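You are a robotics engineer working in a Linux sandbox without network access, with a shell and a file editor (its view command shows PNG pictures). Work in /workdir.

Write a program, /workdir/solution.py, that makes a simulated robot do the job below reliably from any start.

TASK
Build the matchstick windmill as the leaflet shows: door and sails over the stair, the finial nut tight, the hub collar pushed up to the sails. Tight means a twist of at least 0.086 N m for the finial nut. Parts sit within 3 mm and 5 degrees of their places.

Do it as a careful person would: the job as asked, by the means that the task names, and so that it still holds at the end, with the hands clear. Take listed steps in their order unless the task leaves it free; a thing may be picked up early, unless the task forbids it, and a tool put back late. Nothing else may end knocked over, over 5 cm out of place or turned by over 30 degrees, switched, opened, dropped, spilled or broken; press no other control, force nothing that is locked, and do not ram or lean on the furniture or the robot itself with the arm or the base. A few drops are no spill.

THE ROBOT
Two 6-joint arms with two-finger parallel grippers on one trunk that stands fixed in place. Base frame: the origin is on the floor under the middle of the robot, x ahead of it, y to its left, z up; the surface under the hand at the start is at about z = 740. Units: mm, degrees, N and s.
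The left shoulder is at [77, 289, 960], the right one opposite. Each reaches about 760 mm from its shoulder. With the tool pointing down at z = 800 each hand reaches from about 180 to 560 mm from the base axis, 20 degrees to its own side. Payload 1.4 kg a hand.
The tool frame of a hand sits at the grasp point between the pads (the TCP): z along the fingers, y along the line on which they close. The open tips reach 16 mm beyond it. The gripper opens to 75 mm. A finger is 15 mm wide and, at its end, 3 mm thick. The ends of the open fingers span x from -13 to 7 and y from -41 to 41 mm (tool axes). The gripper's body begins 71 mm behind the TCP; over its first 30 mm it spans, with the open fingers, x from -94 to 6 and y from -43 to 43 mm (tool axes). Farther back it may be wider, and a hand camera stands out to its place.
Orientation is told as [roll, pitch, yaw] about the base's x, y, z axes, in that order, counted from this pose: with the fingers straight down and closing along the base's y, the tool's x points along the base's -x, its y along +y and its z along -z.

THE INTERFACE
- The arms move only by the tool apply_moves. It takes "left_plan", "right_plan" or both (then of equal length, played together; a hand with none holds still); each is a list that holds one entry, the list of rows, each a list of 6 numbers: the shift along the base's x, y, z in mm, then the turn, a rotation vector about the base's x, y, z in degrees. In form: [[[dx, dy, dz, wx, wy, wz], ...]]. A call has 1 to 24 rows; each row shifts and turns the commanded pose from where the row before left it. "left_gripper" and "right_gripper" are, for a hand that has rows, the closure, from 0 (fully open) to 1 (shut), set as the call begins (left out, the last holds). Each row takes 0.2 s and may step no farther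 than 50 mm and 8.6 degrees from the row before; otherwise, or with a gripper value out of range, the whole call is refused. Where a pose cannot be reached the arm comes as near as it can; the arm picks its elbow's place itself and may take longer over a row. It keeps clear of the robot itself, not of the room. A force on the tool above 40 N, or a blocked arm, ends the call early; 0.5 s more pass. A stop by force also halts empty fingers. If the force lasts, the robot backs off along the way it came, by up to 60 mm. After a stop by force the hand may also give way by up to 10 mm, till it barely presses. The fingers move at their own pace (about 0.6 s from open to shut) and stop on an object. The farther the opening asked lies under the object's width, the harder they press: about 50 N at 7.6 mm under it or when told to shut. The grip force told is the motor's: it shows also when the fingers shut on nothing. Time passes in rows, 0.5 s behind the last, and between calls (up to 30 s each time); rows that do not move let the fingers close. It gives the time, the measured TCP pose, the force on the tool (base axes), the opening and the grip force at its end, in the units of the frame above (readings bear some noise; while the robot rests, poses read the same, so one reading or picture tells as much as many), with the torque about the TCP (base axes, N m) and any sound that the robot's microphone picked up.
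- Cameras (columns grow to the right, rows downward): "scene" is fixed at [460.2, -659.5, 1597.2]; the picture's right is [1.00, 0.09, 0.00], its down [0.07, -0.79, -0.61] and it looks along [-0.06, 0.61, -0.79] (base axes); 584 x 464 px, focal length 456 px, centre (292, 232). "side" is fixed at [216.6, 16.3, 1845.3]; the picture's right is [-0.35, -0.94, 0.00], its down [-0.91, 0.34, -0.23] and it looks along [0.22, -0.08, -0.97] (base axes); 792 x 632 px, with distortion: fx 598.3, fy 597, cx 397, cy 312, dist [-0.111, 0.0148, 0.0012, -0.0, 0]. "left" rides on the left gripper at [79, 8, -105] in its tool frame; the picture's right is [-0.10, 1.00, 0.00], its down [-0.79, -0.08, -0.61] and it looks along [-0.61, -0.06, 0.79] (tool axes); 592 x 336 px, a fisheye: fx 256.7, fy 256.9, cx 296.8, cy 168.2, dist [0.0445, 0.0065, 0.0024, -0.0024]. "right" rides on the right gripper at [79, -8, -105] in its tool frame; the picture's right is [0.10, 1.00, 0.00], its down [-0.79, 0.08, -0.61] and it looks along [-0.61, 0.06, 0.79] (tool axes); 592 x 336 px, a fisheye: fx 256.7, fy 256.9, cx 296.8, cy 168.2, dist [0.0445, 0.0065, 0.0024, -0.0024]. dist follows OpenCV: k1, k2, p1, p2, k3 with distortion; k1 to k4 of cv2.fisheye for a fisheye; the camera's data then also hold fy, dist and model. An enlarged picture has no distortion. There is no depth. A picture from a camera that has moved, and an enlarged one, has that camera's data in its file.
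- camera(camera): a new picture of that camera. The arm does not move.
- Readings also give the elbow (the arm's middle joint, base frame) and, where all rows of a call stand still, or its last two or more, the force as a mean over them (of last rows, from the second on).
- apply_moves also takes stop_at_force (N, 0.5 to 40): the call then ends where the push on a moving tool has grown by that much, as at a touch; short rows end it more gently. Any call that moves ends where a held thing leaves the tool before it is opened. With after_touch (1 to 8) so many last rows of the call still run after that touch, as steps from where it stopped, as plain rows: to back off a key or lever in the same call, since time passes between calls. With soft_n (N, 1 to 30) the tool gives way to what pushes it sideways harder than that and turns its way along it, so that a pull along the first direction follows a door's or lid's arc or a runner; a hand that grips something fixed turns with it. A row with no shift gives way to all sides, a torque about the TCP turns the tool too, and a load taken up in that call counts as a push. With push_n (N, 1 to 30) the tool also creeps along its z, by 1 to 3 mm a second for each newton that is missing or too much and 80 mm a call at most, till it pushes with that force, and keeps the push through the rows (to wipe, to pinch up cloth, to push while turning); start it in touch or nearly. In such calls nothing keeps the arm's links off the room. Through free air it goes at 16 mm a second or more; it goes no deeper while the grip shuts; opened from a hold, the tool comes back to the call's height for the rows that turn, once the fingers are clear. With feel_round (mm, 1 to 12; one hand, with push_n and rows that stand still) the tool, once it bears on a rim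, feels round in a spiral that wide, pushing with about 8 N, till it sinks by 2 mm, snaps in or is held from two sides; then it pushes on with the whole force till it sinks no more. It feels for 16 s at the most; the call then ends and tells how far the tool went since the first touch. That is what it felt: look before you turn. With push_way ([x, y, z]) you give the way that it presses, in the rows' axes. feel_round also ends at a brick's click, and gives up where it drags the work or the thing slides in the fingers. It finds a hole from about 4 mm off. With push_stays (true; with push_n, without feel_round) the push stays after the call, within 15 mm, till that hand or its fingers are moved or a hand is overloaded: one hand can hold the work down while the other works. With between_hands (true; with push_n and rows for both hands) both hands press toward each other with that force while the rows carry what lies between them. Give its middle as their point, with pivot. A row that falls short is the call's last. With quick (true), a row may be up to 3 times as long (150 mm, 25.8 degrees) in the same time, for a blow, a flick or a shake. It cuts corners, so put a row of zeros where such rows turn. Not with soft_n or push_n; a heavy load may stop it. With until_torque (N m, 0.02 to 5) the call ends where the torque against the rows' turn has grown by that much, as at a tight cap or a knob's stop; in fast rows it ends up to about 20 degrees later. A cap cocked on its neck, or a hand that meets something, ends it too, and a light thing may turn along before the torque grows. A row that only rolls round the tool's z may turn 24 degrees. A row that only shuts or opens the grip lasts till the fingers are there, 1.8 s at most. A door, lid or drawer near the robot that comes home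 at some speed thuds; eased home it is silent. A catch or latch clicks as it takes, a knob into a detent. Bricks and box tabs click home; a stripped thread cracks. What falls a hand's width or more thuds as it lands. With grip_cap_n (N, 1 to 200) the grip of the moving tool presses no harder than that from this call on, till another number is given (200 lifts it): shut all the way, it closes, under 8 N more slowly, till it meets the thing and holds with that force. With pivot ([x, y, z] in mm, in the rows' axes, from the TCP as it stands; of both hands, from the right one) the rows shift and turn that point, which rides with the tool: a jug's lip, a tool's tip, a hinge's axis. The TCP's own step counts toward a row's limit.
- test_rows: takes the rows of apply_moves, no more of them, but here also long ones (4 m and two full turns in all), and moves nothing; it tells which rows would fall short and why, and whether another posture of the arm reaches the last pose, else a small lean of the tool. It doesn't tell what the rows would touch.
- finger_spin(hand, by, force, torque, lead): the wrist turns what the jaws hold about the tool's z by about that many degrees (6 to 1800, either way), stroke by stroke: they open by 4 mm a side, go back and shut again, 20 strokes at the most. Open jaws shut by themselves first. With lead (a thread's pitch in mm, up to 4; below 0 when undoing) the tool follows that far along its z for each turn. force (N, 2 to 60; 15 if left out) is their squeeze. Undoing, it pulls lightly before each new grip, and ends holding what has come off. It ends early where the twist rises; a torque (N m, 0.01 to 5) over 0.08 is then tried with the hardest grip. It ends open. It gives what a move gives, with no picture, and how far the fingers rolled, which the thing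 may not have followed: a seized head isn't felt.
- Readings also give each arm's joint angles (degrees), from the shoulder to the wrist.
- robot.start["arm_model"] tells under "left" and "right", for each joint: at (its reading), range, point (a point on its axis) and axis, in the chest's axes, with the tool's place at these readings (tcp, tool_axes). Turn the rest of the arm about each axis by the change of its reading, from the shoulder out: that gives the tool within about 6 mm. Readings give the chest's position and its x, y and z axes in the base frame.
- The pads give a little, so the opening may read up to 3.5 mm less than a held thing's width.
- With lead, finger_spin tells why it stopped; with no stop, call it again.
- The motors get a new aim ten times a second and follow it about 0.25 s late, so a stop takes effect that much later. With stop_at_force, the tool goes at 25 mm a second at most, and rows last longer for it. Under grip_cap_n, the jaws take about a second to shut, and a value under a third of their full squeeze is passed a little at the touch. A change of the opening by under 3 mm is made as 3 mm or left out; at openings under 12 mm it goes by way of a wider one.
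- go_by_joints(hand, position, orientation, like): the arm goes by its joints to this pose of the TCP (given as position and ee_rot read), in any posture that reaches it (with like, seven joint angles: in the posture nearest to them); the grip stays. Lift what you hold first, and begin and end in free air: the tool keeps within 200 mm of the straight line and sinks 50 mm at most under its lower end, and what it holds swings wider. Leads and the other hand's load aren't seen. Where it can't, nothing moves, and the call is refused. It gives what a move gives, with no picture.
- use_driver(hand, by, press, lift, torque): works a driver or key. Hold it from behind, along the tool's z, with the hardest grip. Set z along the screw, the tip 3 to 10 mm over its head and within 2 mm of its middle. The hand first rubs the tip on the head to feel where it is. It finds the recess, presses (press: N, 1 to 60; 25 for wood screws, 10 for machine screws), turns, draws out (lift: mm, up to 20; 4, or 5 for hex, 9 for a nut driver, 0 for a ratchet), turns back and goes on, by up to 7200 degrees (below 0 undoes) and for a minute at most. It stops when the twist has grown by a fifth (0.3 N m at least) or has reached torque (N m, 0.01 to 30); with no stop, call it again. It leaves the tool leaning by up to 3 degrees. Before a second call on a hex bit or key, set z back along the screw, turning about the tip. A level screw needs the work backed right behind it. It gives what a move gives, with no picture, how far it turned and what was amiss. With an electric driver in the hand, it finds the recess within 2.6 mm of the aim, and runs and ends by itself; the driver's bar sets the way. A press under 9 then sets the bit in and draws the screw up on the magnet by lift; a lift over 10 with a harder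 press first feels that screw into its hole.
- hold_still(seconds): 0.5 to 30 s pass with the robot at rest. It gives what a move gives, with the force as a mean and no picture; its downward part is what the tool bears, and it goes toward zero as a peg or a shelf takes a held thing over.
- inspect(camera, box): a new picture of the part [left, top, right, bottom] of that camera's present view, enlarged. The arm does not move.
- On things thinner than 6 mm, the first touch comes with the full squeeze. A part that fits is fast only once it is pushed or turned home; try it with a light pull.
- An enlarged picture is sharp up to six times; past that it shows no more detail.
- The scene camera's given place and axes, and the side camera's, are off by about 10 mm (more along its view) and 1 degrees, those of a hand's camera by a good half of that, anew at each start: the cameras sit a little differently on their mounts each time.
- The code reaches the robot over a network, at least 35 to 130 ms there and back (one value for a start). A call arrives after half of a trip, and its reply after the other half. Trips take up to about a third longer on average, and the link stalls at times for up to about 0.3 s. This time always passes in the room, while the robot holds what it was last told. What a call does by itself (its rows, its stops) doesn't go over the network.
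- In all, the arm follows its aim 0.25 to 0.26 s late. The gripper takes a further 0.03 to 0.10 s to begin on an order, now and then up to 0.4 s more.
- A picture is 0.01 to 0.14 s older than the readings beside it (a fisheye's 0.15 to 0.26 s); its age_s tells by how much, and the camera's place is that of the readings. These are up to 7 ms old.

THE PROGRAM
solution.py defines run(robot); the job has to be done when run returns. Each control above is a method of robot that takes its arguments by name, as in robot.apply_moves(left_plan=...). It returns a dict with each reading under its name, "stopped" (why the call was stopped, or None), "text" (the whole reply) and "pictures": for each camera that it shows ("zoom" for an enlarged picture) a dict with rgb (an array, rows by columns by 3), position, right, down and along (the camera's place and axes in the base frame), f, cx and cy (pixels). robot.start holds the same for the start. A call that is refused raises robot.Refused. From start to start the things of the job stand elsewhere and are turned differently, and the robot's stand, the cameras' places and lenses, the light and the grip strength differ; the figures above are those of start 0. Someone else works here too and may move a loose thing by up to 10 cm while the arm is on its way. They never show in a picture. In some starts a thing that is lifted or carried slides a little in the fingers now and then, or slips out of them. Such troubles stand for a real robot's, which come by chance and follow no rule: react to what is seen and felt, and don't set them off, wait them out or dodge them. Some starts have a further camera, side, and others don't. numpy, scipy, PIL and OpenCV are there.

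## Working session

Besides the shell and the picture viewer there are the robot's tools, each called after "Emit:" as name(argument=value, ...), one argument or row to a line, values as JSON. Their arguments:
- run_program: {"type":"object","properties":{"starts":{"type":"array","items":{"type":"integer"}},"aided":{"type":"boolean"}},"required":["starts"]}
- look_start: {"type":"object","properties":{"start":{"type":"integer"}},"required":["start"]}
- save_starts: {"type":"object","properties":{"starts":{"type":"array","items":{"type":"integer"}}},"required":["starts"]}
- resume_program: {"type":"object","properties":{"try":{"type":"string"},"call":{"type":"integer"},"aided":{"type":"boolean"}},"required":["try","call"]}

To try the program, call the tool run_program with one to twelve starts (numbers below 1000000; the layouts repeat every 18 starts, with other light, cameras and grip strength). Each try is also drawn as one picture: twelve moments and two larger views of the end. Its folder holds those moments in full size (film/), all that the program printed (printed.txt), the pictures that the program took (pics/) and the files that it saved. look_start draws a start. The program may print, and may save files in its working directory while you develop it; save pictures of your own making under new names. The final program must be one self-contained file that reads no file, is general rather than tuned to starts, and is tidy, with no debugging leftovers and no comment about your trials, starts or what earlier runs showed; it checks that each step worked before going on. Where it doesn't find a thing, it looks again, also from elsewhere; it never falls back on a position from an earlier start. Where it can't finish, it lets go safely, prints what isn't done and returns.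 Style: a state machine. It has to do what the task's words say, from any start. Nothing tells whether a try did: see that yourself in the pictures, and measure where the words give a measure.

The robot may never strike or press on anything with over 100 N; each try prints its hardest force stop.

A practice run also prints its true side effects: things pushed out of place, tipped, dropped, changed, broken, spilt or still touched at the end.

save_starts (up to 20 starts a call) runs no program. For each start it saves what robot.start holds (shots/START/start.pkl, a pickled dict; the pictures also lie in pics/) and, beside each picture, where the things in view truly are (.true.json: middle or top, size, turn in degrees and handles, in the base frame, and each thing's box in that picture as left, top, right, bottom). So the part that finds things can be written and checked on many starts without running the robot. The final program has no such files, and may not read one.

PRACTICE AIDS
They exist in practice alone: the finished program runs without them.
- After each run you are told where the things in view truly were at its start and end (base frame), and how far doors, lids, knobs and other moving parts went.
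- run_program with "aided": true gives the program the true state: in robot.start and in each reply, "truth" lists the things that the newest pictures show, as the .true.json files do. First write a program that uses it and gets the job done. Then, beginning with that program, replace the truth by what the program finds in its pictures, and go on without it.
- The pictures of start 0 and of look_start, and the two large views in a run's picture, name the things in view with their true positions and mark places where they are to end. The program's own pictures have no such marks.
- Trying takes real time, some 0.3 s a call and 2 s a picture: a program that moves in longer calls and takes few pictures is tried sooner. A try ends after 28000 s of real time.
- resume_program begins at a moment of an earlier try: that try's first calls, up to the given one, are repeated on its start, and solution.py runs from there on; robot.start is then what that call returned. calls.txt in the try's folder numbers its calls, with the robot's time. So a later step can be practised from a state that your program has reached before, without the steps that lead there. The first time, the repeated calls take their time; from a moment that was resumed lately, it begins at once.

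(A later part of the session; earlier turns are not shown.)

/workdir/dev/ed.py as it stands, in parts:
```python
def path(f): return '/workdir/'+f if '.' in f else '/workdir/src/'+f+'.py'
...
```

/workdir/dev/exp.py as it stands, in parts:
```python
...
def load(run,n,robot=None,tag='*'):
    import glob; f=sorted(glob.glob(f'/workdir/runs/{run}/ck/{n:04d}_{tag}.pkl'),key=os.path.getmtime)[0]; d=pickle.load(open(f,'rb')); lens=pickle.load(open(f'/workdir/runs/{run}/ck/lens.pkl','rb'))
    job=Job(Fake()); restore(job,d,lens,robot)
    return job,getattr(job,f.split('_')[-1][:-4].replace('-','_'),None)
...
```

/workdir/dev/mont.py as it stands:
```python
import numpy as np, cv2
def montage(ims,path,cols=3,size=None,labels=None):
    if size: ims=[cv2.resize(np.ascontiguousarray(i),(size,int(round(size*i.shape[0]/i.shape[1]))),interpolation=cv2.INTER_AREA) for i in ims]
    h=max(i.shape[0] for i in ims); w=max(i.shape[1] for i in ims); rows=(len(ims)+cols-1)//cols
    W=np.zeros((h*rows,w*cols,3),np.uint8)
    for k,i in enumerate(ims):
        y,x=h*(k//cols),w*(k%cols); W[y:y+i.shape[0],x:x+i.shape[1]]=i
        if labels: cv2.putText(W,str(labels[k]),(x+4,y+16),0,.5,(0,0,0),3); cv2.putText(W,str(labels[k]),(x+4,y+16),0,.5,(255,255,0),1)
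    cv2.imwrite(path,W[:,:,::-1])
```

```bash
cd /workdir; cat dev/exp.py; grep -n "trouble" runs/053_start*/log.txt | cut -c1-170
```

```text
import sys,os,pickle,time,re,builtins,traceback; sys.path[:0]=[os.environ.get('SRC','/workdir/src'),'/workdir/dev']
from n_job import *
import truth as TR
np.set_printoptions(precision=1, suppress=True, linewidth=170)
def fmt(g): return '[%.1f %.1f %.1f|%.1f %.1f %.1f]'%(*g[:3],*(g[3:]/DEG))
KNOWN=re.compile(r'^(t:|left_|right_|chest |(left|right) joints allow|stops so far)')
class G: offline=False; rec=None; log=None; job=None; t0=time.time(); stop=None; pics=True; last=None; ev=[]
def w(*a):
    if G.log is None: G.log=open('log.txt','w',buffering=1) if '/runs/' in os.getcwd() else sys.stdout
    print(G.rec.n if G.rec else '',*a,file=G.log)
class Rec:
    def __init__(s,robot,n=0): s.robot=robot; s.n=n; s.start=robot.start; s.Refused=robot.Refused; G.rec=s
    def __getattr__(s,name):
        f=getattr(s.robot,name)
        def call(**k):
            r=f(**k); s.n+=1; s.last=r
            if not G.offline:
                os.makedirs('r',exist_ok=True); d=dict(r); d['pictures']={c:dict(p,rgb=cv2.imencode('.png',np.asarray(p['rgb']),[16,1])[1]) for c,p in r.get('pictures',{}).items()}
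                pickle.dump((name,k,d),open('r/%04d.pkl'%s.n,'wb'))
                if name=='apply_moves':
                    h='left' if 'left_plan' in k else 'right'; F=np.array(r[h+'_ft_force'])
                    if norm(F)>14: w('  <force>',h,F)
            x=[l for l in r['text'].split('\n') if l.strip() and not KNOWN.match(l)]
            if name not in('inspect','camera') and (x or r['stopped']): w('  <%s> %s'%(name,' '.join(x)[:170]))
            return r
        return call
def overlay(view,bodies,others,name):
    if not G.pics or not G.rec: return
    im=view.rgb.copy(); e=Edges(view,bodies,list(others)+view.screens)
    for u in view.project(e.points): cv2.circle(im,tuple((u*8).round().astype(int)),5,(0,255,255),-1,cv2.LINE_AA,3)
    o='/workdir/tmp/o' if G.offline else 'o'; os.makedirs(o,exist_ok=True); cv2.imwrite(o+'/%04d_%s.jpg'%(G.rec.n,name),im[::-1,::-1,::-1],[1,80])
def cams(V): return 'cam '+' '.join('%.2f/%d'%(v.fit.share,v.fit.count) for v in V)
class Done(Exception): pass
def snapshot(job):
    S=job.scene; P=job.parts
    H=[{k:v for k,v in h.__dict__.items() if k not in('robot','load','lens','reply')} for h in S.hands]
    L=[h.load and (P.index(h.load.part),h.load.grasp,h.load.pose) for h in S.hands]
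    R=[{k:v for k,v in h.reply.items() if k!='pictures'} for h in S.hands]; m=job.move
    d=dict(H=H,L=L,R=R,lens=[h.lens for h in S.hands],board=S.board.pose,ground=S.ground.pose,P=[(p.pose,p.built,p.in_holder,p.last_place,p.handled) for p in P],done=job.done,n=G.rec.n,part=job.part and P.index(job.part),
           move=m and (S.hands.index(m.hand),m.grasp,(m.pick_opening,m.leave_opening),m.source,m.target,m.final))
    return d
def save(job,tag):
    d=snapshot(job); os.makedirs('ck',exist_ok=True)
    if not os.path.exists('ck/lens.pkl'): pickle.dump(d['lens'],open('ck/lens.pkl','wb'))
    del d['lens']; pickle.dump(d,open('ck/%04d_%s.pkl'%(G.rec.n,tag),'wb'))
class Fake:
    Refused=KeyError
    def __init__(s): s.start=pickle.load(open('/workdir/shots/0/start.pkl','rb'))
def load(run,n,robot=None,tag='*'):
    import glob; f=sorted(glob.glob(f'/workdir/runs/{run}/ck/{n:04d}_{tag}.pkl'),key=os.path.getmtime)[0]; d=pickle.load(open(f,'rb')); lens=pickle.load(open(f'/workdir/runs/{run}/ck/lens.pkl','rb'))
    job=Job(Fake()); restore(job,d,lens,robot)
    return job,getattr(job,f.split('_')[-1][:-4].replace('-','_'),None)
def restore(job,d,lens,robot):
    S=job.scene; P=job.parts; rec=robot and Rec(robot,d['n']); S.robot=rec or S.robot; G.job=job
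    for h,x,l,r,le in zip(S.hands,d['H'],d['L'],d['R'],lens):
        h.__dict__.update(x); h.robot=rec; h.reply=r; h.lens=le; h.load=l and Load(P[l[0]],l[1],l[2])
    S.set_board(d['board']); S.ground.pose=d['ground']; job.done=d['done']; job.part=None if d['part'] is None else P[d['part']]
    if 'survey' in job.done: S.keep_out=[S.surroundings]
    for p,x in zip(P,d['P']):
        p.pose,p.built,p.in_holder,p.last_place=x[:4]; p.handled=x[4] if len(x)>4 else p.built; p.in_holder=p.in_holder and p.pose is not None
        if p.handled: p.holder=None
    m=d['move']; job.move=m and Move(*([] if 'src_041' in os.environ.get('SRC','') else [job.part]),S.hands[m[0]],*m[1:])
def note(kind,*a):
    S=G.job and G.job.scene
    if kind=='state':
        job,st=a; G.job=job; n=st.__name__
        if n!='choose':
            w('==',n,job.part.name if job.part else '','%.0fs'%(time.time()-G.t0)); G.last=n
            if G.rec and not G.offline: save(job,n.replace('_','-'))
        if G.stop and G.stop(job,n): raise Done
    elif kind=='trouble':
        isinstance(a[0],(ValueError,IndexError)) and print('BUG',traceback.format_exception(a[0])[-2:])
        tb=traceback.extract_tb(a[0].__traceback__); w('!!',a[0],'<'.join(t.name for t in tb[::-1][:5])); G.ev.append('%d %s: %s'%(G.rec.n,G.last,str(a[0])[:70]))
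    elif kind=='seen':
        p,s=a; w(' seen',p.name,(p.centre-S.board.pose[:3,3]) if S else '','up',p.pose[2,:3].round(2).tolist(),'s%.2f c%.1f lead %.1f n%d'%(s.share,s.colour,s.lead,len(s.evidence)))
        if S: overlay(s.evidence[0].view,[p],S.bodies([p]),'seen_'+p.name[:4])
    elif kind=='confirm':
        p,s=a; w(' confirm',fmt(gap(p.pose,s.pose)),'s%.2f c%.1f'%(s.share,s.colour),cams([s.evidence[0].view])); overlay(s.evidence[0].view,[Body(p.shape,s.pose)],S.bodies([p]),'confirm_'+p.name[:4])
    elif kind=='load':
        p,s,at,n=a; w(' load',fmt(gap(at,s.pose)),'s%.2f c%.1f n%d'%(s.share,s.colour,n),cams([e.view for e in s.evidence]))
        for k,e in enumerate(s.evidence): overlay(e.view,[Body(p.shape,s.pose)],S.bodies([p]),'load%d_'%k+p.name[:4])
    elif kind=='joint':
        p,at,F,V=a; H=[h for h in F if isinstance(h,Hand)]; f,g=F[p],F[p.parent]
        w(' joint own',fmt(gap(at,f.pose)),'%.2f'%f.share,'par',fmt(gap(p.parent.pose,g.pose)),'%.2f'%g.share,*['hand %s %.2f'%(fmt(gap(h.tool,F[h].pose)),F[h].share) for h in H],' '.join('%.1f'%F[b].share for b in F if b not in (p,p.parent,*H)))
        B=[Body(b.gripper().shape if b in H else b.shape,x.pose) for b,x in F.items()]
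        for k,v in enumerate(V):
            v=copy.copy(v); v.screens=[s for s in v.screens if s.shape not in [b.shape for b in B]]; overlay(v,B,S.standing(list(F)),'joint%d_'%k+p.name[:4])
    elif kind=='measured':
        p,st=a; R=p.parent.pose[:3,:3]; off=(apply(p.pose,p.mouth)-apply(p.skew()@p.goal(p.gate),p.mouth))@(p.skew()[:3,:3]@R); w('  rel%s'%('*' if st else ''),fmt(np.r_[off,gap(p.skew()@p.goal(),p.pose)[3:]]))
    elif kind=='mill':
        B,F,V=a; w(' mill',' '.join('%s %.1f/%.1f(%.1f)'%(p.name[:3],norm(apply(p.place(),p.shape.centre)-apply(f.pose,p.shape.centre)),p.apart(p.place(),f.pose)[1],f.share) for p,f in zip(B,F)),cams(V))
        for k,v in enumerate(V): overlay(v,[Body(p.shape,f.pose) for p,f in zip(B,F)],S.standing(B),'mill%d'%k)
    elif kind=='plan':
        pl,m=a; T=m.target@m.grasp.tool; w(' plan',''.join('LR'[h] for _,h,_ in pl.legs),'cost %.1f'%pl.cost,'w',m.grasp.width,'open',m.pick_opening,m.leave_opening,'lean %.0f'%(np.arccos(-T[2,2])/DEG),'q',(m.hand.model.joints(T)/DEG).round())
    elif kind=='bymill': a[0].expected and w(' bymill %.2f/%d'%(a[0].share,a[0].count),fmt(a[1]))
    elif kind=='missed': w(' missed',fmt(a[0]))
    elif kind=='seat': w(' seat %.1f aside %.1f abs'%a[1:],fmt(gap(a[0].place(),a[0].pose)))
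    else: w(' '+kind,*[round(float(x),1) if isinstance(x,(float,np.floating)) else x for x in a])
builtins.note=note
def start_no(): return int(re.search(r'start(\d+)',os.getcwd()).group(1))
def seed(S,i):
    T=TR.things(i); B=TR.board_of(T); Q=TR.poses(T,B,S.parts); off=S.board.pose@inv(shift(*B,752))
    for p in S.parts: p.pose=off@Q[p.name] if p.name in Q else None
def drive(robot,resume=None,stop=None,before=None):
    G.stop=stop
    try:
        if resume: job,state=load(*resume,robot)
        else: job=Job(Rec(robot)); state=None
        G.job=job
        if before: state=before(job) or state
        job.run(state)
    except Done: print('stopped at',G.last,job.part and job.part.name)
    except Exception: t=traceback.format_exc(); w(t); print(''.join(t.splitlines(True)[-5:]))
    print('calls',G.rec.n,'%.0fs'%(time.time()-G.t0))
class Replay:
    Refused=KeyError
    def __init__(s,run,n): s.run=run; s.n=n; s.start=None
    def __getattr__(s,name):
        def call(**k):
            s.n+=1; f=f'/workdir/runs/{s.run}/r/{s.n:04d}.pkl'
            if not os.path.exists(f) or s.n>G.until: raise Done
            nm,kk,d=pickle.load(open(f,'rb'))
            if nm!=name: print('diverged at',s.n,nm,name); raise Done
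            for p in d['pictures'].values(): p['rgb']=cv2.imdecode(p['rgb'],1)
            return d
        return call
def replay(run,n,until=1e9,state=None,stop=None,tag='*'):
    """runs the job offline from checkpoint n on the recorded replies"""
    G.offline=True; G.until=until; G.stop=stop; job,st=load(run,n,Replay(run,n),tag)
    try: job.run(getattr(job,state) if state else st)
    except Done: pass
    return job
```

```bash
cd /workdir; grep -n '!!' runs/05[23]_start*/log.txt | cut -c6-190
```

```text
052_start54/log.txt:255:329 !! the roof and its seat are not seen well measure<present<present<run
052_start54/log.txt:264:338 !! the roof and its seat are not seen well measure<present<present<run
052_start59/log.txt:461:660 !! the wind shaft is not where it was confirm<take<take<run
052_start60/log.txt:18:74 !! no hand can take the stair to its place plan<to_seat<plan<run
052_start60/log.txt:23:76 !! no hand can take the stair to its place plan<to_seat<plan<run
052_start60/log.txt:28:78 !! no hand can take the stair to its place plan<to_seat<plan<run
052_start60/log.txt:35:88 !! no hand can take the stair to its place plan<to_seat<plan<run
052_start60/log.txt:40:90 !! no hand can take the stair to its place plan<to_seat<plan<run
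052_start60/log.txt:45:92 !! no hand can take the stair to its place plan<to_seat<plan<run
052_start60/log.txt:51:98 !! no hand can take the stair to its place plan<to_seat<plan<run
052_start60/log.txt:56:100 !! no hand can take the stair to its place plan<to_seat<plan<run
052_start60/log.txt:61:102 !! no hand can take the stair to its place plan<to_seat<plan<run
052_start60/log.txt:68:110 !! no hand can take the stair to its place plan<to_seat<plan<run
052_start60/log.txt:73:112 !! no hand can take the stair to its place plan<to_seat<plan<run
052_start60/log.txt:78:114 !! no hand can take the stair to its place plan<to_seat<plan<run
052_start60/log.txt:84:120 !! no hand can take the stair to its place plan<to_seat<plan<run
053_start55/log.txt:29:67 !! the left arm was stopped: stopped in row 6 (left hand): the held thing left the tool; the commanded pose is now the measured one run<follow<glide<set_down<s
053_start55/log.txt:366:518 !! the fingers have not closed on the finial nut as they should close_on<twist<<genexpr><screw_down<tighten
053_start57/log.txt:158:230 !! the left arm fell short run<follow<reach_in<grip<take
053_start57/log.txt:590:830 !! the right arm fell short run<follow<glide<slide_on<<genexpr>
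053_start57/log.txt:639:956 !! the red sail does not go on join<run
053_start57/log.txt:700:1071 !! the red sail does not go on join<run
053_start57/log.txt:790:1185 !! the left arm was stopped: stopped in row 5 (left hand): the held thing left the tool; the commanded pose is now the measured one run<line_up<peck<enter<<
053_start57/log.txt:799:1215 !! the blue sail is not where it was examine<locate<run
053_start57/log.txt:807:1243 !! the blue sail is not where it was examine<locate<run
053_start57/log.txt:815:1263 !! the blue sail is not where it was examine<locate<run
053_start57/log.txt:823:1285 !! the blue sail is not where it was examine<locate<run
053_start57/log.txt:832:1305 !! the blue sail is not where it was examine<locate<run
053_start57/log.txt:840:1329 !! the blue sail is not where it was examine<locate<run
053_start57/log.txt:895:1417 !! the left hand finds no place to look from go_to_best<watch<present<present<run
053_start57/log.txt:900:1420 !! the left hand finds no place to look from go_to_best<watch<present<present<run
053_start57/log.txt:905:1423 !! the left hand finds no place to look from go_to_best<watch<present<present<run
053_start61/log.txt:185:226 !! the left arm was stopped: stopped in row 8 (left hand): the held thing left the tool; the commanded pose is now the measured one run<follow<travel<present
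053_start62/log.txt:312:375 !! the right arm was stopped: stopped in row 5 (right hand): the held thing left the tool; the commanded pose is now the measured one run<follow<travel<prese
053_start62/log.txt:319:427 !! the finial nut is not where it was examine<locate<run
053_start62/log.txt:327:482 !! the finial nut is not where it was examine<locate<run
053_start62/log.txt:334:535 !! the finial nut is not where it was examine<locate<run
053_start62/log.txt:341:585 !! the finial nut is not where it was examine<locate<run
053_start62/log.txt:348:642 !! the finial nut is not where it was examine<locate<run
053_start62/log.txt:355:693 !! the finial nut is not where it was examine<locate<run
053_start62/log.txt:362:743 !! the finial nut is not where it was examine<locate<run
053_start62/log.txt:369:796 !! the finial nut is not where it was examine<locate<run
053_start62/log.txt:376:846 !! the finial nut is not where it was examine<locate<run
053_start62/log.txt:383:896 !! the finial nut is not where it was examine<locate<run
053_start62/log.txt:390:945 !! the finial nut is not where it was examine<locate<run
053_start62/log.txt:397:995 !! the finial nut is not where it was examine<locate<run
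053_start64/log.txt:18:54 !! no hand can take the stair to its place plan<to_seat<plan<run
053_start64/log.txt:23:56 !! no hand can take the stair to its place plan<to_seat<plan<run
053_start64/log.txt:28:58 !! no hand can take the stair to its place plan<to_seat<plan<run
053_start64/log.txt:147:199 !! the fingers have not closed on the gallery as they should close_on<grip<take<take<run
053_start65/log.txt:249:316 !! the roof is not where it was examine<locate<run
053_start65/log.txt:310:395 !! the left arm was stopped: stopped in row 7 (left hand): the held thing left the tool; the commanded pose is now the measured one run<follow<glide<take<tak
053_start65/log.txt:486:723 !! the tail vane and its seat are not seen well measure<enter<<genexpr><join<run
053_start78/log.txt:295:452 !! the head does not go on join<run
053_start78/log.txt:355:525 !! the finial nut is not where it was confirm<take<take<run
```

```bash
cd /workdir; sed -n '785,845p;880,915p' runs/053_start57/log.txt | cut -c1-170; ls runs/053_start57/o | awk '$0>="1185" && $0<="1345"' | tr '\n' ' '; ls runs/053_start57 
```

```text
1181   rel* [-0.3 1.5 -0.6|0.1 -1.8 -0.2]
1181  entered -0.3 1.6
1184  joint own [-0.3 0.2 -0.3|-0.1 0.1 -0.3] 0.55 par [0.0 0.0 0.0|0.1 0.0 0.6] 0.94 hand [-0.3 0.1 -0.3|-0.0 -0.0 0.0] 0.55 0.9 0.7 0.5 0.9 0.7
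1184   rel [-2.2 2.3 -0.6|-0.0 -0.7 0.1]
1185   <apply_moves> stopped in row 5 (left hand): the held thing left the tool; the commanded pose is now the measured one
1185 !! the left arm was stopped: stopped in row 5 (left hand): the held thing left the tool; the commanded pose is now the measured one run<line_up<peck<enter<<genexpr>
1185 == recover blue sail 2956s
1188 == review blue sail 2959s
1195  mill sta 0.5/1.6(0.9) doo 0.5/1.8(1.0) wid 0.8/2.2(0.9) gal 1.4/1.5(0.8) med 1.6/1.3(1.0) nar 1.4/1.1(1.0) hea 1.6/0.5(0.7) roo 2.6/1.6(0.9) fin 2.5/5.5(0.8) tai 0.
1195  yaws [1.8 2.2 1.5 1.3 1.  0.5]
1195 == locate blue sail 2971s
1200  joint own [-0.1 -0.2 -1.2|0.4 -0.3 -1.9] 0.05 par [0.2 0.1 -0.1|-0.0 -0.0 -0.1] 0.88 0.9 0.8 0.6 0.9 0.7
1200  joint own [0.0 -0.0 -0.0|0.0 0.1 -0.2] 0.10 par [0.1 0.0 0.0|0.0 0.0 0.0] 0.88 0.8 0.8 0.6 0.9 0.7
1211  seen blue sail [-60.4 -89.9  18.8] up [0.01, 0.09, 1.0] s0.69 c0.3 lead 87.4 n1
1215 !! the blue sail is not where it was examine<locate<run
1215 == recover blue sail 3013s
1217 == review blue sail 3015s
1223  mill sta 0.5/1.6(0.8) doo 0.6/1.8(1.0) wid 0.9/2.1(0.9) gal 1.5/1.2(0.7) med 1.6/1.0(1.0) nar 1.5/1.1(1.0) hea 1.9/0.5(0.8) roo 2.9/0.5(0.9) fin 2.5/5.6(0.8) tai 0.
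1223  yaws [1.8 2.1 1.2 1.  0.6 0.7]
1223 == locate blue sail 3027s
1228  joint own [-0.5 -0.2 1.0|0.3 -0.6 0.2] 0.05 par [-0.1 -0.1 0.0|0.1 0.1 -0.1] 0.92 0.9 0.7 0.5 0.9 0.7
1239  seen blue sail [-58.8 -92.1  15.3] up [0.0, 0.08, 1.0] s0.70 c0.2 lead 153.7 n2
1243 !! the blue sail is not where it was examine<locate<run
1243 == recover blue sail 3075s
1245 == review blue sail 3076s
1251  mill sta 0.5/2.2(0.9) doo 0.6/1.6(1.0) wid 0.9/2.0(0.9) gal 1.4/1.6(0.8) med 1.6/1.4(1.0) nar 1.7/0.9(0.9) hea 1.8/0.5(0.8) roo 3.0/0.4(0.8) fin 2.2/6.5(0.8) tai 1.
1251  yaws [1.6 2.  1.5 1.3 0.8 0.6]
1251 == locate blue sail 3089s
1256  joint own [-0.2 -1.2 -0.2|0.6 1.1 0.3] 0.07 par [-0.1 -0.0 0.0|-0.1 0.1 0.1] 0.90 0.8 0.8 0.5 0.9 0.7
1259  seen blue sail [-59.7 -91.4  17. ] up [-0.0, -0.09, 1.0] s0.71 c0.4 lead 66.1 n1
1263 !! the blue sail is not where it was examine<locate<run
1263 == recover blue sail 3116s
1265 == review blue sail 3118s
1271  mill sta 0.5/2.5(0.9) doo 0.6/1.8(1.0) wid 0.9/2.1(1.0) gal 1.4/1.7(0.8) med 1.6/1.2(1.0) nar 1.6/1.0(0.9) hea 1.7/0.5(0.9) roo 2.9/0.4(0.8) fin 2.2/7.1(0.8) tai 1.
1271  yaws [1.8 2.  1.7 1.1 1.  0.7]
1271 == locate blue sail 3130s
1276  joint own [0.2 -1.0 0.6|0.1 -0.1 0.1] 0.07 par [0.0 0.0 0.0|-0.2 0.2 0.2] 0.88 0.9 0.7 0.5 0.8 0.6
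1281  seen blue sail [-59.2 -91.5  16.4] up [0.0, 0.08, 1.0] s0.70 c0.4 lead 159.1 n2
1285 !! the blue sail is not where it was examine<locate<run
1285 == recover blue sail 3161s
1287 == review blue sail 3163s
1293  mill sta 0.5/2.4(0.9) doo 0.5/1.9(1.0) wid 0.9/2.0(0.8) gal 1.4/1.5(0.7) med 1.6/1.0(1.0) nar 1.6/1.4(1.0) hea 1.7/0.4(0.8) roo 2.8/0.7(0.9) fin 2.3/6.8(0.8) tai 1.
1293  yaws [1.9 1.9 1.5 1.  1.  0.7]
1293 == locate blue sail 3175s
1298  joint own [0.5 -0.0 -0.2|-0.7 -0.4 -0.9] 0.05 par [-0.0 -0.0 0.1|-0.1 -0.0 -0.0] 0.90 0.8 0.7 0.5 0.8 0.6
1298  joint own [0.2 -0.0 -0.1|0.0 -0.0 -0.0] 0.09 par [0.1 -0.0 0.0|-0.0 0.0 0.0] 0.90 0.9 0.7 0.5 0.8 0.7
1301  seen blue sail [-61.2 -90.7  19. ] up [-0.01, -0.1, 0.99] s0.69 c0.4 lead 63.1 n1
1305 !! the blue sail is not where it was examine<locate<run
1305 == recover blue sail 3203s
1307 == review blue sail 3205s
1313  mill sta 0.5/1.9(0.9) doo 0.5/2.1(1.0) wid 0.9/1.7(0.8) gal 1.4/1.7(0.8) med 1.6/1.2(1.0) nar 1.5/1.3(1.0) hea 1.7/0.6(0.9) roo 3.0/0.4(0.8) fin 2.1/5.3(0.7) tai 1.
1313  yaws [2.1 1.6 1.6 1.2 1.  0.7]
1313 == locate blue sail 3217s
1318  joint own [-0.1 -0.1 -0.0|0.3 0.7 0.6] 0.05 par [-0.1 0.0 -0.0|-0.1 0.1 -0.1] 0.90 0.9 0.8 0.5 0.9 0.7
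1325  seen blue sail [-59.2 -91.4  16.4] up [0.0, 0.08, 1.0] s0.70 c0.2 lead 224.0 n3
1329 !! the blue sail is not where it was examine<locate<run
1329 == recover blue sail 3251s
1331 == review blue sail 3253s
1337  mill sta 0.5/2.2(0.9) doo 0.5/1.9(0.9) wid 0.8/1.9(0.9) gal 1.5/1.3(0.7) med 1.6/1.0(1.0) nar 1.5/1.0(1.0) hea 1.9/0.5(0.8) roo 2.9/0.6(0.9) fin 2.6/5.6(0.8) tai 0.
1337  yaws [1.8 1.7 1.3 0.9 0.7 0.6]
1337 == locate blue sail 3265s
1395 == accept blue sail 3432s
1395 == locate hub collar 3432s
1401  seen hub collar [ -99.7 -369.9   11. ] up [-0.0, 1.0, 0.0] s0.85 c0.8 lead 1.6 n3
1404  seen hub collar [ -99.7 -369.8   10.9] up [0.0, 1.0, -0.0] s0.87 c1.0 lead 4.4 n4
1404 == make_room hub collar 3453s
1404 == plan hub collar 3453s
1404  plan R cost 17.6 w 22 open 38 38 lean 30 q [  72.   53.   50.   68.  117. -107.]
1404 == take hub collar 3454s
1410  confirm [-0.7 0.2 0.0|0.0 0.0 1.7] s0.86 c1.3 cam 0.70/43
1411  missed [-0.7 0.6 -0.2|-0.0 0.4 0.2]
1412  closed 21.0 22
1414  load [0.7 -0.0 0.9|0.0 0.2 0.0] s0.97 c1.2 n1 cam 0.72/48
1414 == plan hub collar 3470s
1414  plan R cost 15.1 w 22 open None 38 lean 30 q [  72.   53.   49.   69.  117. -108.]
1414 == present hub collar 3470s
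1417 !! the left hand finds no place to look from go_to_best<watch<present<present<run
1417 == recover hub collar 3479s
1419 == plan hub collar 3481s
1419  plan R cost 15.1 w 22 open None 38 lean 30 q [  72.   53.   49.   69.  117. -108.]
1419 == present hub collar 3481s
1420 !! the left hand finds no place to look from go_to_best<watch<present<present<run
1420 == recover hub collar 3482s
1422 == plan hub collar 3483s
1422  plan R cost 21.1 w 22 open None 38 lean 30 q [  72.   53.   49.   69.  117. -108.]
1422 == present hub collar 3484s
1423 !! the left hand finds no place to look from go_to_best<watch<present<present<run
1423 == recover hub collar 3486s
1428  load [-0.0 0.1 0.7|-0.1 -0.1 0.0] s0.97 c1.4 n1 cam 0.68/51
1433  confirm [-0.6 0.2 0.0|-0.0 0.0 -0.1] s0.82 c1.1 cam 0.66/37
1433 == review hub collar 3504s
1439  mill sta 0.5/2.6(0.8) doo 0.5/2.1(1.0) wid 0.9/1.6(1.0) gal 1.5/1.5(0.8) med 1.7/1.6(1.0) nar 1.6/1.4(1.0) hea 1.8/0.4(0.8) roo 2.7/0.7(0.9) fin 2.2/5.2(0.8) tai 1.
1439  yaws [2.1 1.4 1.5 1.6 1.2 0.6]
1439 == locate hub collar 3519s
1442  seen hub collar [ -31.7 -210.4   10.9] up [0.0, 1.0, -0.0] s0.88 c1.3 lead 1.3 n2
1446  seen hub collar [ -31.9 -210.2   11. ] up [-0.0, 1.0, -0.0] s0.88 c1.2 lead 2.6 n3
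1446 == make_room hub collar 3534s
1195_mill0.jpg 1195_mill1.jpg 1200_joint0_blue.jpg 1200_joint1_blue.jpg 1211_seen_blue.jpg 1223_mill0.jpg 1223_mill1.jpg 1228_joint0_blue.jpg 1228_joint1_blue.jpg 1239_seen_blue.jpg 1251_mill0.jpg 1251_mill1.jpg 1256_joint0_blue.jpg 1256_joint1_blue.jpg 1259_seen_blue.jpg 1271_mill0.jpg 1271_mill1.jpg 1276_joint0_blue.jpg 1276_joint1_blue.jpg 1281_seen_blue.jpg 1293_mill0.jpg 1293_mill1.jpg 1298_joint0_blue.jpg 1298_joint1_blue.jpg 1301_seen_blue.jpg 1313_mill0.jpg 1313_mill1.jpg 1318_joint0_blue.jpg 1318_joint1_blue.jpg 1325_seen_blue.jpg 1337_mill0.jpg 1337_mill1.jpg 1342_joint0_blue.jpg 1342_joint1_blue.jpg calls.txt
ck
film
film.png
log.txt
o
pics
printed.txt
r
solution.py
```

```bash
cd /workdir; export OMP_NUM_THREADS=1 OPENBLAS_NUM_THREADS=1; cat dev/pic.py dev/m.py; python3 dev/pic.py 400 053_start57:1211 053_start57:1215 053_start57:1239 053_start57:1243 053_start57:1259 053_start57:1263; grep -n "^121[0-5]\|^124[0-3]" runs/053_start57/calls.txt | cut -c1-100
```

```text
import sys,pickle,cv2,numpy as np
# pic.py out run:n[:x0,y0,x1,y1] ...   (fractions)
out=[]
for a in sys.argv[2:]:
    p=a.split(':'); nm,k,d=pickle.load(open(f'/workdir/runs/{p[0]}/r/{int(p[1]):04d}.pkl','rb'))
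    im=cv2.imdecode(list(d['pictures'].values())[0]['rgb'],1)[::-1,::-1,::-1]
    if len(p)>2:
        f=[float(x) for x in p[2].split(',')]; H,W=im.shape[:2]; im=im[int(f[1]*H):int(f[3]*H),int(f[0]*W):int(f[2]*W)]
    s=int(sys.argv[1]); im=cv2.resize(im,(s,s),interpolation=cv2.INTER_CUBIC).copy(); cv2.putText(im,':'.join(p[:2]),(4,14),0,.45,(0,255,255)); out.append(im)
c=max(1,min(len(out),1600//s))
while len(out)%c: out.append(0*out[0])
cv2.imwrite('/workdir/tmp/a.png',np.vstack([np.hstack(out[i:i+c]) for i in range(0,len(out),c)]))
# montage: python3 dev/m.py cols size files...
import sys; sys.path.insert(0,'/workdir/dev')
from mont import *
fs=sys.argv[3:]
montage([cv2.imread(f)[:,:,::-1] for f in fs],'/workdir/tmp/a.png',int(sys.argv[1]),int(sys.argv[2]),[f.split('/')[-1][:-4] for f in fs])
1210:1210 2256.9 s apply_moves
1211:1211 2257.0 s inspect
1212:1212 2261.4 s apply_moves
1213:1213 2266.8 s apply_moves
1214:1214 2268.4 s apply_moves
1215:1215 2268.4 s inspect
1240:1240 2333.8 s apply_moves
1241:1241 2339.3 s apply_moves
1242:1242 2340.9 s apply_moves
1243:1243 2340.9 s inspect
```

View /workdir/tmp/a.png

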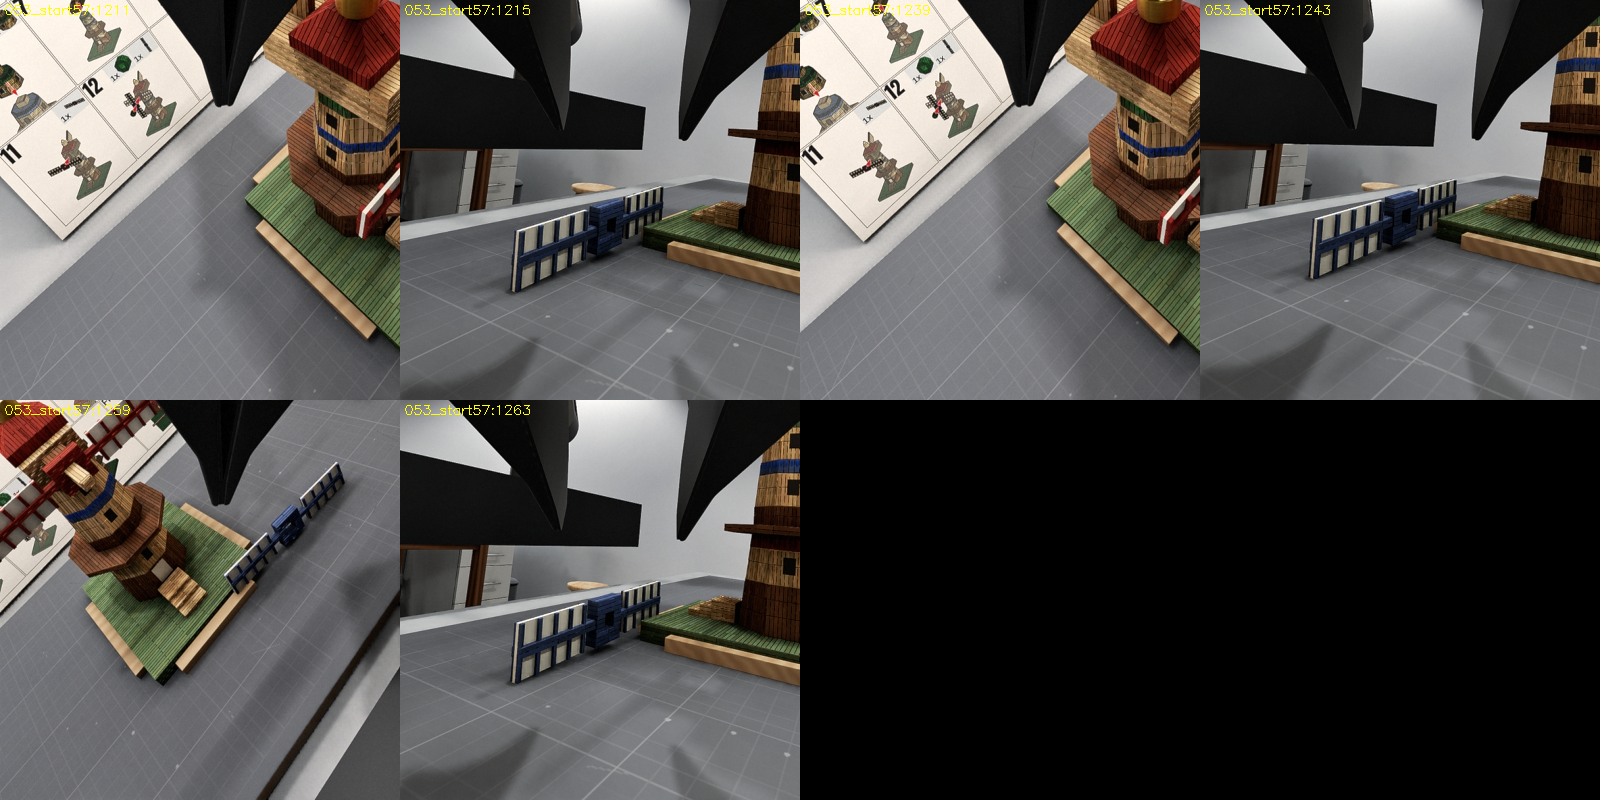

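```bash
cd /workdir; export OMP_NUM_THREADS=1 OPENBLAS_NUM_THREADS=1; sed -n '566,612p' runs/053_start57/log.txt | cut -c1-150 | grep -v "joint own"; cat dev/ft.py; cat src/b_arm.py | sed -n 1,110p
```

```text
800  load [1.2 -0.7 0.2|0.2 0.1 0.8] s0.76 c1.5 n1 cam 0.82/450 0.79/294
800   rel [-14.6 4.3 0.8|0.7 2.2 0.4]
800 == join red sail 2108s
803   rel [-8.1 2.2 -0.2|0.3 0.7 -0.0]
809  peck 0.5 [-0.3  1.1  0.3]
811   rel* [0.3 -0.7 -0.7|0.9 0.9 -0.5]
811  entered 0.3 1.0
814   rel* [-0.2 1.6 -0.6|0.2 0.6 -0.2]
814  push 30.0 0.1 [-0.9 -3.1  2. ]
817   rel [-8.4 0.7 -2.8|-0.2 0.5 0.0]
823  peck 1.0 [-0.6  1.1 -0.6]
825   rel* [0.3 -0.1 -0.2|1.4 0.7 0.4]
825  entered 0.3 0.2
828   rel* [0.3 2.4 2.0|1.1 0.7 0.6]
828  push 29.0 0.3 [-1.1 -2.9  2.2]
829   <apply_moves> right hand out of reach, approached as far as the arm can: row 2 (row 2: the arm would meet the robot's body; short by 4.0 mm and 
830 !! the right arm fell short run<follow<glide<slide_on<<genexpr>
830 == recover red sail 2183s
834 == plan red sail 2189s
834  plan R cost 5.9 w 23.5 open None 39.5 lean 90 q [ 74.  51. 108. -67. 134. -86.]
834 == present red sail 2189s
838  load [0.4 -0.5 -0.1|0.1 0.6 -0.3] s0.73 c1.5 n1 cam 0.76/419 0.84/156
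838   rel [-11.4 -0.7 -3.0|-0.1 3.0 -1.3]
838 == join red sail 2197s
841   rel [-9.3 1.8 -1.5|-0.2 2.2 -0.1]
852  peck -1.6 [-0.3  0.3 -2.7]
855   rel [-10.1 2.8 -2.2|-0.8 1.8 -0.1]
866  peck -1.7 [-0.3  0.9 -3.1]
869   rel [-9.9 2.4 -3.0|-0.5 1.6 0.2]
879  peck -0.6 [-0.7 -0.9 -0.7]
881   rel* [-0.8 -2.1 -10.4|0.7 2.5 -0.1]
881  entered -0.8 10.6
# forces of recorded calls: ft.py RUN HAND FROM TO
import pickle,sys,os
run,h,a,b=sys.argv[1:5]
for n in range(int(a),int(b)+1):
    f=f'/workdir/runs/{run}/r/{n:04d}.pkl'
    if os.path.exists(f):
        nm,k,d=pickle.load(open(f,'rb'))
        if nm!='inspect': print(n,nm[:5],[len(v[0]) for kk,v in k.items() if 'plan' in kk],[kk[0] for kk in k if 'plan' in kk],d[h+'_position'],d[h+'_ft_force'],d[h+'_moment'],d[h+'_grip_width'],d['stopped'] or '')
from a_geometry import *

# ----------------------------------------------------------------------------
# The arms: kinematics, and how their true places differ from the readings
# ----------------------------------------------------------------------------

SIDES = {"left": 1, "right": -1}
LOWEST = np.radians([-148, -88, 14, -88, 2, -118])
HIGHEST = np.radians([173, 118, 175, 88, 178, 118])
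UPPER_ARM, FOREARM, CRANK = 264.0, np.hypot(245, 60), np.arctan2(60, 245)
WRIST, REACH, OFFSET = 74.0, 166.3, 44.0


def shoulder(side):
    return np.array([60.0, 300.0 * side, 960.0])


def links(side, q):
    """Poses of the six links, each on its joint's axis, and of the tool."""
    steps = [pose(turn(Z, -side * q[..., 0]), shoulder(side)),
             pose(turn(Y, q[..., 1]), (20, 0, 0)),
             pose(turn(Y, q[..., 2] - np.pi / 2), (0, 0, UPPER_ARM)),
             pose(turn(Y, q[..., 3]), (245, 0, 60)),
             pose(turn(Z, side * (q[..., 4] - np.pi / 2)), (WRIST, 0, 0)),
             pose(turn(X, -side * q[..., 5])),
             pose(turn(Y, np.pi / 2), (REACH, 0, -OFFSET))]
    return list(itertools.accumulate(steps, np.matmul))


def forward(side, q):
    return links(side, q)[-1]


def inverse(side, tool):
    """Joint angles for tool poses, elbow up; out of reach, the elbow comes out past its limit."""
    rot, along = tool[..., :3, :3], tool[..., :3, 2]
    wrist = tool[..., :3, 3] - REACH * along - OFFSET * rot[..., 0] - shoulder(side)
    heading = np.arctan2(wrist[..., 1], wrist[..., 0])
    local = (turn(Z, -heading) @ along[..., None])[..., 0]
    pitch = (np.arctan2(-local[..., 2], local[..., 0]) + np.pi / 2) % (2 * np.pi) - np.pi / 2
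    swing = np.arcsin(np.clip(local[..., 1], -1, 1))
    out = norm(wrist[..., :2]) - WRIST * np.cos(pitch) - 20
    up = wrist[..., 2] + WRIST * np.sin(pitch)
    cosine = (out ** 2 + up ** 2 - UPPER_ARM ** 2 - FOREARM ** 2) / (2 * UPPER_ARM * FOREARM)
    bend = np.arccos(np.clip(cosine, -1, 1)) - np.maximum(cosine - 1, 0)
    lift = np.arctan2(out, up) - np.arctan2(FOREARM * np.sin(bend),
                                            UPPER_ARM + FOREARM * np.cos(bend))
    rest = np.swapaxes(turn(Z, heading) @ turn(Y, pitch) @ turn(Z, swing), -1, -2) @ rot
    return np.stack([-side * heading, lift, bend + CRANK, pitch - lift - bend - CRANK + np.pi / 2,
                     side * swing + np.pi / 2,
                     -side * np.arctan2(rest[..., 2, 1], rest[..., 1, 1])], -1)


def slack(q):
    """How far the joints are from their limits, in degrees; the stretched elbow counts less."""
    room = np.minimum(q - LOWEST, HIGHEST - q) / DEG
    return np.minimum(room.min(-1), (q[..., 2] - LOWEST[2]) / DEG - 15)


def joint_axes(side, frames):
    """Directions of the six joint axes and points on them."""
    own = np.array([-side * Z, Y, Y, Y, side * Z, -side * X])
    frames = np.stack(frames[:6], -3)
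    return (frames[..., :3, :3] @ own[..., None])[..., 0], frames[..., :3, 3]


def jacobian(side, q, point):
    """Shift of a point on the tool and turn of the tool for a turn of each joint."""
    axes, origins = joint_axes(side, links(side, q))
    return np.vstack([np.cross(axes, point - origins).T, axes.T])


def weight_torques(side, q):
    """Rough torques of the arm's own weight on its joints, in N m."""
    frames = links(side, q)
    axes, origins = joint_axes(side, frames)
    torques = np.zeros(q.shape)
    for link, mass, centre in ((1, 1.2, (0, 0, 132)), (2, 1.0, (122, 0, 55)), (3, 0.45, (60, 0, 20)),
                               (4, 0.35, (20, 0, 0)), (6, 0.7, (-35, 0, -95))):
        levers = apply(frames[link], [centre]) - origins
        share = (np.cross(levers, -0.00981 * mass * Z) * axes).sum(-1)
        torques += share * (np.arange(6) <= link)
    return torques


def small_motion(x):
    """The pose of shift x[:3] and rotation vector x[3:]; x may be a stack."""
    rot = Rotation.from_rotvec(x[..., 3:].reshape(-1, 3)).as_matrix()
    return pose(rot.reshape(x.shape[:-1] + (3, 3)), x[..., :3])


def gaps(a, b):
    """As gap, for stacks of poses."""
    rot = b[..., :3, :3] @ np.swapaxes(a[..., :3, :3], -1, -2)
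    turns = rotvec(rot.reshape(-1, 3, 3)).reshape(rot.shape[:-1])
    return np.concatenate([b[..., :3, 3] - a[..., :3, 3], turns], -1)


class ArmModel:
    """Where the tool truly is for given readings, learnt from the pictures of its camera.

    The unknowns are the stand's offset, the joints' offsets, their give under load, their
    backlash and the tool's offset. play tells, from -1 to 1, to which side each backlash is taken up.
    """

    BACKLASH = np.radians([0.12, 0.1, 0.08, 0.4, 0.28, 0.3])
    USUAL = np.r_[np.zeros(12), np.radians([0.0, 0.03, 0.0, 0.7, 2.0, 1.0]), BACKLASH, np.zeros(6)]
    SPREAD = np.r_[30, 30, 8, np.radians([1.2, 1.2, 3, 1, 1, 1.5, 2.5, 2.5, 2.5]),
                   np.radians([0.01, 0.1, 0.2, 1.0, 1.5, 1.5]), BACKLASH / 2, 2, 2, 2, [0.8 * DEG] * 3]
    SCATTER = spread(0.5, 0.13)
```

```bash
cd /workdir; export OMP_NUM_THREADS=1 OPENBLAS_NUM_THREADS=1; cat > dev/jq.py <<'E'
# joint readings of recorded calls: jq.py RUN HAND FROM TO
import pickle,sys,os,numpy as np
run,h,a,b=sys.argv[1:5]
for n in range(int(a),int(b)+1):
    f=f'/workdir/runs/{run}/r/{n:04d}.pkl'
    if os.path.exists(f):
        nm,k,d=pickle.load(open(f,'rb'))
        if nm!='inspect':
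            p=k.get(h+'_plan'); s=np.sum(p[0],0).round(1).tolist() if p else ''
            print(n,nm[:5],p and len(p[0]),s,d[h+'_position'],d[h+'_joint angles'],d[h+'_ft_force'],d['stopped'] or '')
E
python3 dev/jq.py 053_start57 right 839 879; sed -n 60,102p src/f_space.py
```

```text
839 apply 5 [12.9, -3.0, -20.3, -3.0, -3.6, 2.0] [308.3, 173.3, 906.2] [79.0, 51.2, 0.0, 110.4, -70.3, 138.2, -87.5] [-1.0, -1.9, 2.4] 
842 apply 5 [-7.6, -0.1, 8.3, 1.7, 2.2, -1.0] [304.5, 172.4, 895.6] [79.5, 51.1, 0.0, 110.4, -66.4, 139.1, -85.1] [1.0, 1.0, -1.9] 
843 apply 5 [-1.2, 3.9, 8.8, 3.2, -0.6, 1.4] [303.7, 176.5, 904.7] [79.5, 51.0, 0.0, 110.4, -69.9, 137.9, -85.0] [0.8, 1.4, -3.0] 
844 apply 5 [-0.7, 2.0, 3.2, 1.1, -0.2, 0.7] [303.2, 177.9, 907.9] [79.5, 51.0, 0.0, 110.5, -71.1, 137.4, -85.0] [0.8, 1.5, -2.7] 
845 apply 5 [-0.4, 1.1, 0.9, 0.3, -0.1, 0.4] [302.6, 178.5, 908.4] [79.6, 51.0, 0.0, 110.5, -71.2, 137.3, -85.0] [0.6, 2.4, -2.1] 
846 apply 5 [-0.2, 0.7, 0.4, 0.1, -0.0, 0.2] [302.3, 178.5, 908.3] [79.6, 51.0, 0.0, 110.5, -71.1, 137.4, -85.0] [0.6, 1.4, -2.3] 
847 apply 5 [-0.3, 0.9, 0.6, 0.2, -0.0, 0.3] [302.0, 179.3, 910.1] [79.6, 51.0, 0.0, 110.5, -71.7, 137.1, -85.0] [0.7, 3.7, -2.8] 
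848 apply 5 [-0.3, 0.8, -0.2, -0.1, 0.0, 0.3] [301.6, 180.4, 910.2] [79.6, 51.0, 0.0, 110.5, -71.7, 136.7, -85.0] [0.9, 2.6, -3.5] 
849 apply 5 [2.0, -6.0, -0.9, -0.2, 0.1, -2.1] [302.9, 176.8, 909.7] [79.6, 50.9, 0.0, 110.5, -71.5, 137.9, -84.9] [1.7, 1.1, -0.9] 
850 apply 5 [-1.9, 5.8, 0.1, -0.1, -0.0, 2.0] [301.9, 179.3, 910.7] [79.6, 51.0, 0.0, 110.5, -71.9, 137.1, -84.9] [-0.7, 1.1, -1.7] 
851 apply 5 [-0.2, 0.8, -0.7, -0.3, 0.0, 0.3] [301.5, 180.8, 908.8] [79.6, 50.9, 0.0, 110.5, -71.2, 136.6, -84.9] [0.7, 1.2, -1.9] 
852 apply 6 [19.8, -15.7, -12.9, -4.5, 1.0, -4.4] [316.3, 169.9, 900.6] [78.0, 51.0, 0.0, 110.3, -68.1, 137.9, -85.0] [-0.3, 0.3, -2.7] 
853 apply 5 [-16.1, 10.7, -5.2, -1.4, -2.6, 2.1] [304.7, 175.4, 905.9] [79.4, 51.5, 0.0, 110.2, -70.5, 138.3, -87.9] [-0.5, -2.7, 2.8] 
856 apply 5 [-4.3, -1.8, 6.2, 1.7, 2.3, -0.6] [300.3, 176.3, 897.3] [80.0, 51.3, 0.0, 110.2, -67.4, 138.8, -85.6] [0.8, 1.1, -1.8] 
857 apply 5 [-0.9, 2.5, 7.6, 2.8, -0.5, 0.9] [300.0, 178.4, 905.7] [80.0, 51.3, 0.0, 110.2, -70.7, 138.2, -85.2] [0.6, 1.8, -1.4] 
858 apply 5 [-0.7, 2.0, 2.7, 0.9, -0.2, 0.8] [299.4, 180.0, 906.7] [80.0, 51.3, 0.0, 110.2, -70.9, 137.6, -85.1] [0.8, 2.5, -1.9] 
859 apply 5 [-0.4, 1.1, 1.9, 0.6, -0.1, 0.4] [299.1, 180.3, 910.1] [80.0, 51.3, 0.0, 110.3, -72.2, 137.5, -85.2] [0.5, 2.8, -1.5] 
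860 apply 5 [-0.3, 1.0, -0.5, -0.2, 0.0, 0.3] [299.1, 180.3, 906.8] [80.0, 51.2, 0.0, 110.2, -70.9, 137.5, -85.2] [0.3, 1.6, -2.0] 
861 apply 5 [-0.4, 1.0, 1.9, 0.6, -0.1, 0.4] [298.4, 181.2, 909.7] [80.0, 51.2, 0.0, 110.4, -72.3, 137.0, -85.2] [1.1, 3.6, -2.1] 
862 apply 5 [-0.3, 1.6, -12.8, -4.5, 0.8, 0.4] [298.0, 182.3, 902.4] [80.0, 51.2, 0.0, 110.5, -69.6, 136.6, -85.3] [-0.2, 2.0, -2.7] 
863 apply 5 [-0.0, -1.1, 15.2, 5.3, -1.0, -0.1] [297.8, 182.0, 911.5] [80.1, 51.2, 0.0, 110.5, -73.0, 136.7, -85.2] [0.0, 0.7, -0.7] 
864 apply 5 [-0.2, 0.7, -1.8, -0.6, 0.1, 0.2] [296.3, 182.7, 910.5] [80.2, 51.2, 0.0, 110.5, -72.5, 136.7, -85.2] [0.2, -0.2, -1.4] 
865 apply 5 [-0.1, 0.3, -0.6, -0.2, 0.0, 0.1] [296.4, 182.8, 910.2] [80.2, 51.1, 0.0, 110.5, -72.4, 136.7, -85.2] [0.6, 2.5, -2.2] 
866 apply 6 [23.4, -17.5, -12.5, -4.3, 0.9, -4.9] [315.7, 170.2, 901.7] [78.1, 51.3, 0.0, 110.3, -69.2, 138.0, -85.2] [-0.3, 0.9, -3.1] 
867 apply 5 [-17.0, 8.0, -10.6, -2.5, -1.8, 2.4] [305.1, 175.1, 905.4] [79.4, 51.3, 0.0, 110.4, -70.3, 138.1, -87.5] [-0.5, -1.1, 2.3] 
870 apply 5 [-2.8, 0.3, 9.8, 2.4, 2.2, -0.6] [301.1, 176.0, 895.4] [79.8, 51.2, 0.0, 110.4, -66.7, 138.3, -84.8] [0.1, 3.5, -3.5] 
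871 apply 5 [-0.8, 2.2, 8.8, 3.2, -0.5, 0.8] [300.6, 177.5, 904.2] [79.9, 51.1, 0.0, 110.5, -70.2, 138.0, -84.5] [-0.1, 0.0, -1.7] 
872 apply 5 [-0.9, 2.4, 3.6, 1.2, -0.2, 0.9] [299.1, 179.7, 907.8] [80.0, 51.1, 0.0, 110.5, -71.4, 137.5, -84.4] [0.9, 2.1, -1.9] 
873 apply 5 [-0.5, 1.3, 0.7, 0.2, -0.1, 0.5] [299.0, 180.4, 909.1] [80.0, 51.1, 0.0, 110.5, -71.9, 137.2, -84.5] [1.2, 2.7, -2.7] 
874 apply 5 [-0.3, 1.5, -13.5, -4.8, 0.9, 0.3] [298.4, 180.1, 900.2] [80.0, 51.1, 0.0, 110.5, -68.6, 137.2, -84.6] [-0.1, 1.1, -2.0] 
875 apply 5 [-0.5, 0.4, 16.2, 5.6, -1.1, 0.4] [298.7, 181.6, 910.0] [80.0, 51.0, 0.0, 110.5, -72.0, 136.8, -84.4] [0.4, 2.8, -2.9] 
876 apply 6 [2.4, -6.8, -2.3, -0.6, 0.2, -2.4] [300.3, 177.2, 908.7] [80.0, 50.9, 0.0, 110.5, -71.5, 138.2, -84.3] [0.9, 2.1, -2.2] 
877 apply 5 [-2.5, 7.2, 0.8, 0.1, -0.1, 2.5] [298.4, 182.3, 910.2] [80.0, 51.0, 0.0, 110.5, -72.1, 136.6, -84.4] [0.0, 1.4, -1.6] 
878 apply 5 [0.2, -0.4, -1.1, -0.4, 0.1, -0.2] [298.4, 182.1, 908.7] [80.0, 51.0, 0.0, 110.5, -71.6, 136.6, -84.4] [0.8, 0.8, -1.3] 
879 apply 6 [22.9, -16.8, -14.1, -4.9, 1.0, -4.6] [316.8, 169.3, 900.1] [77.9, 51.1, 0.0, 110.3, -68.3, 138.0, -84.5] [-0.7, -0.9, -0.7] 


def body_room(side, q, opening=0.0):
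    """How far a hand keeps from the beam that bears the arms, from the mast on it and from its own upper arm."""
    frames = links(side, q)
    fingers = [(x, sign * (opening / 2 + y), z, 19) for x, y, z in ((-28, 7, -10), (-64, 22, -46)) for sign in (-1, 1)]
    balls = np.vstack([BODY_BALLS[[0, 3, 12, 15, 16, 18, -2, -1]], [(0, y, -70, 14) for y in (-50, 50)], fingers])
    centres = np.concatenate([apply(frames[6], balls[:, :3]), apply(frames[3], LINK_BALLS[3][:, :3])], -2)
    radii = np.r_[balls[:, 3], LINK_BALLS[3][:, 3]]
    beam = norm(np.maximum(np.abs(centres - BEAM_MIDDLE) - BEAM_SIZE / 2, 0))
    mast = norm(centres[..., :2] - MAST_PLACE) - MAST_RADIUS
    arm = norm(centres[..., None, :] - apply(frames[1], np.outer([-50, 0, 50, 100, 150], Z))[..., None, :, :])
    return (np.min([beam, mast, arm.min(-1) - 40], 0) - radii).min(-1)


def clearance(centres, radii, bodies, enough=25.0):
    """For each of a stack of sets of balls, their least distance from the bodies, up to enough."""
    least = np.full(len(centres), float(enough))
    low, high = (centres - radii[:, None]).min(1) - enough, (centres + radii[:, None]).max(1) + enough
    for body in bodies:
        shape, corners = body.shape, apply(body.pose, body.shape.corners)
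        sets = np.flatnonzero(((low < corners.max(0)) & (high > corners.min(0))).all(1))
        local = (centres[sets] - body.pose[:3, 3]) @ body.pose[:3, :3]
        outside = (np.abs(local - shape.centre) - (shape.high - shape.centre)).max(-1)
        which, ball = np.nonzero(outside < radii + least[sets, None])
        if len(which):
            np.minimum.at(least, sets[which], shape.distance(local[which, ball]) - radii[ball])
    return least


def straight(start, end, step=4.0):
    """Poses along the straight way from one pose to another, without the first."""
    way = gap(start, end)
    count = int(np.ceil(max(norm(way[:3]) / step, norm(way[3:]) / DEG / step * 2.5, 1)))
    return np.array([moved(start, way * k / count) for k in range(1, count + 1)])


def joint_line(side, start, end, step):
    """Joint angles from start to end, without the first, about step mm and step / 6 degrees apart."""
    tools = forward(side, np.linspace(start, end, 7))
    ways = gaps(tools[:-1], tools[1:])
    longest = max(norm(ways[:, :3]).max(), norm(ways[:, 3:]).max() / DEG * 6) * 6
    return np.linspace(start, end, int(longest / step) + 2)[1:]
```

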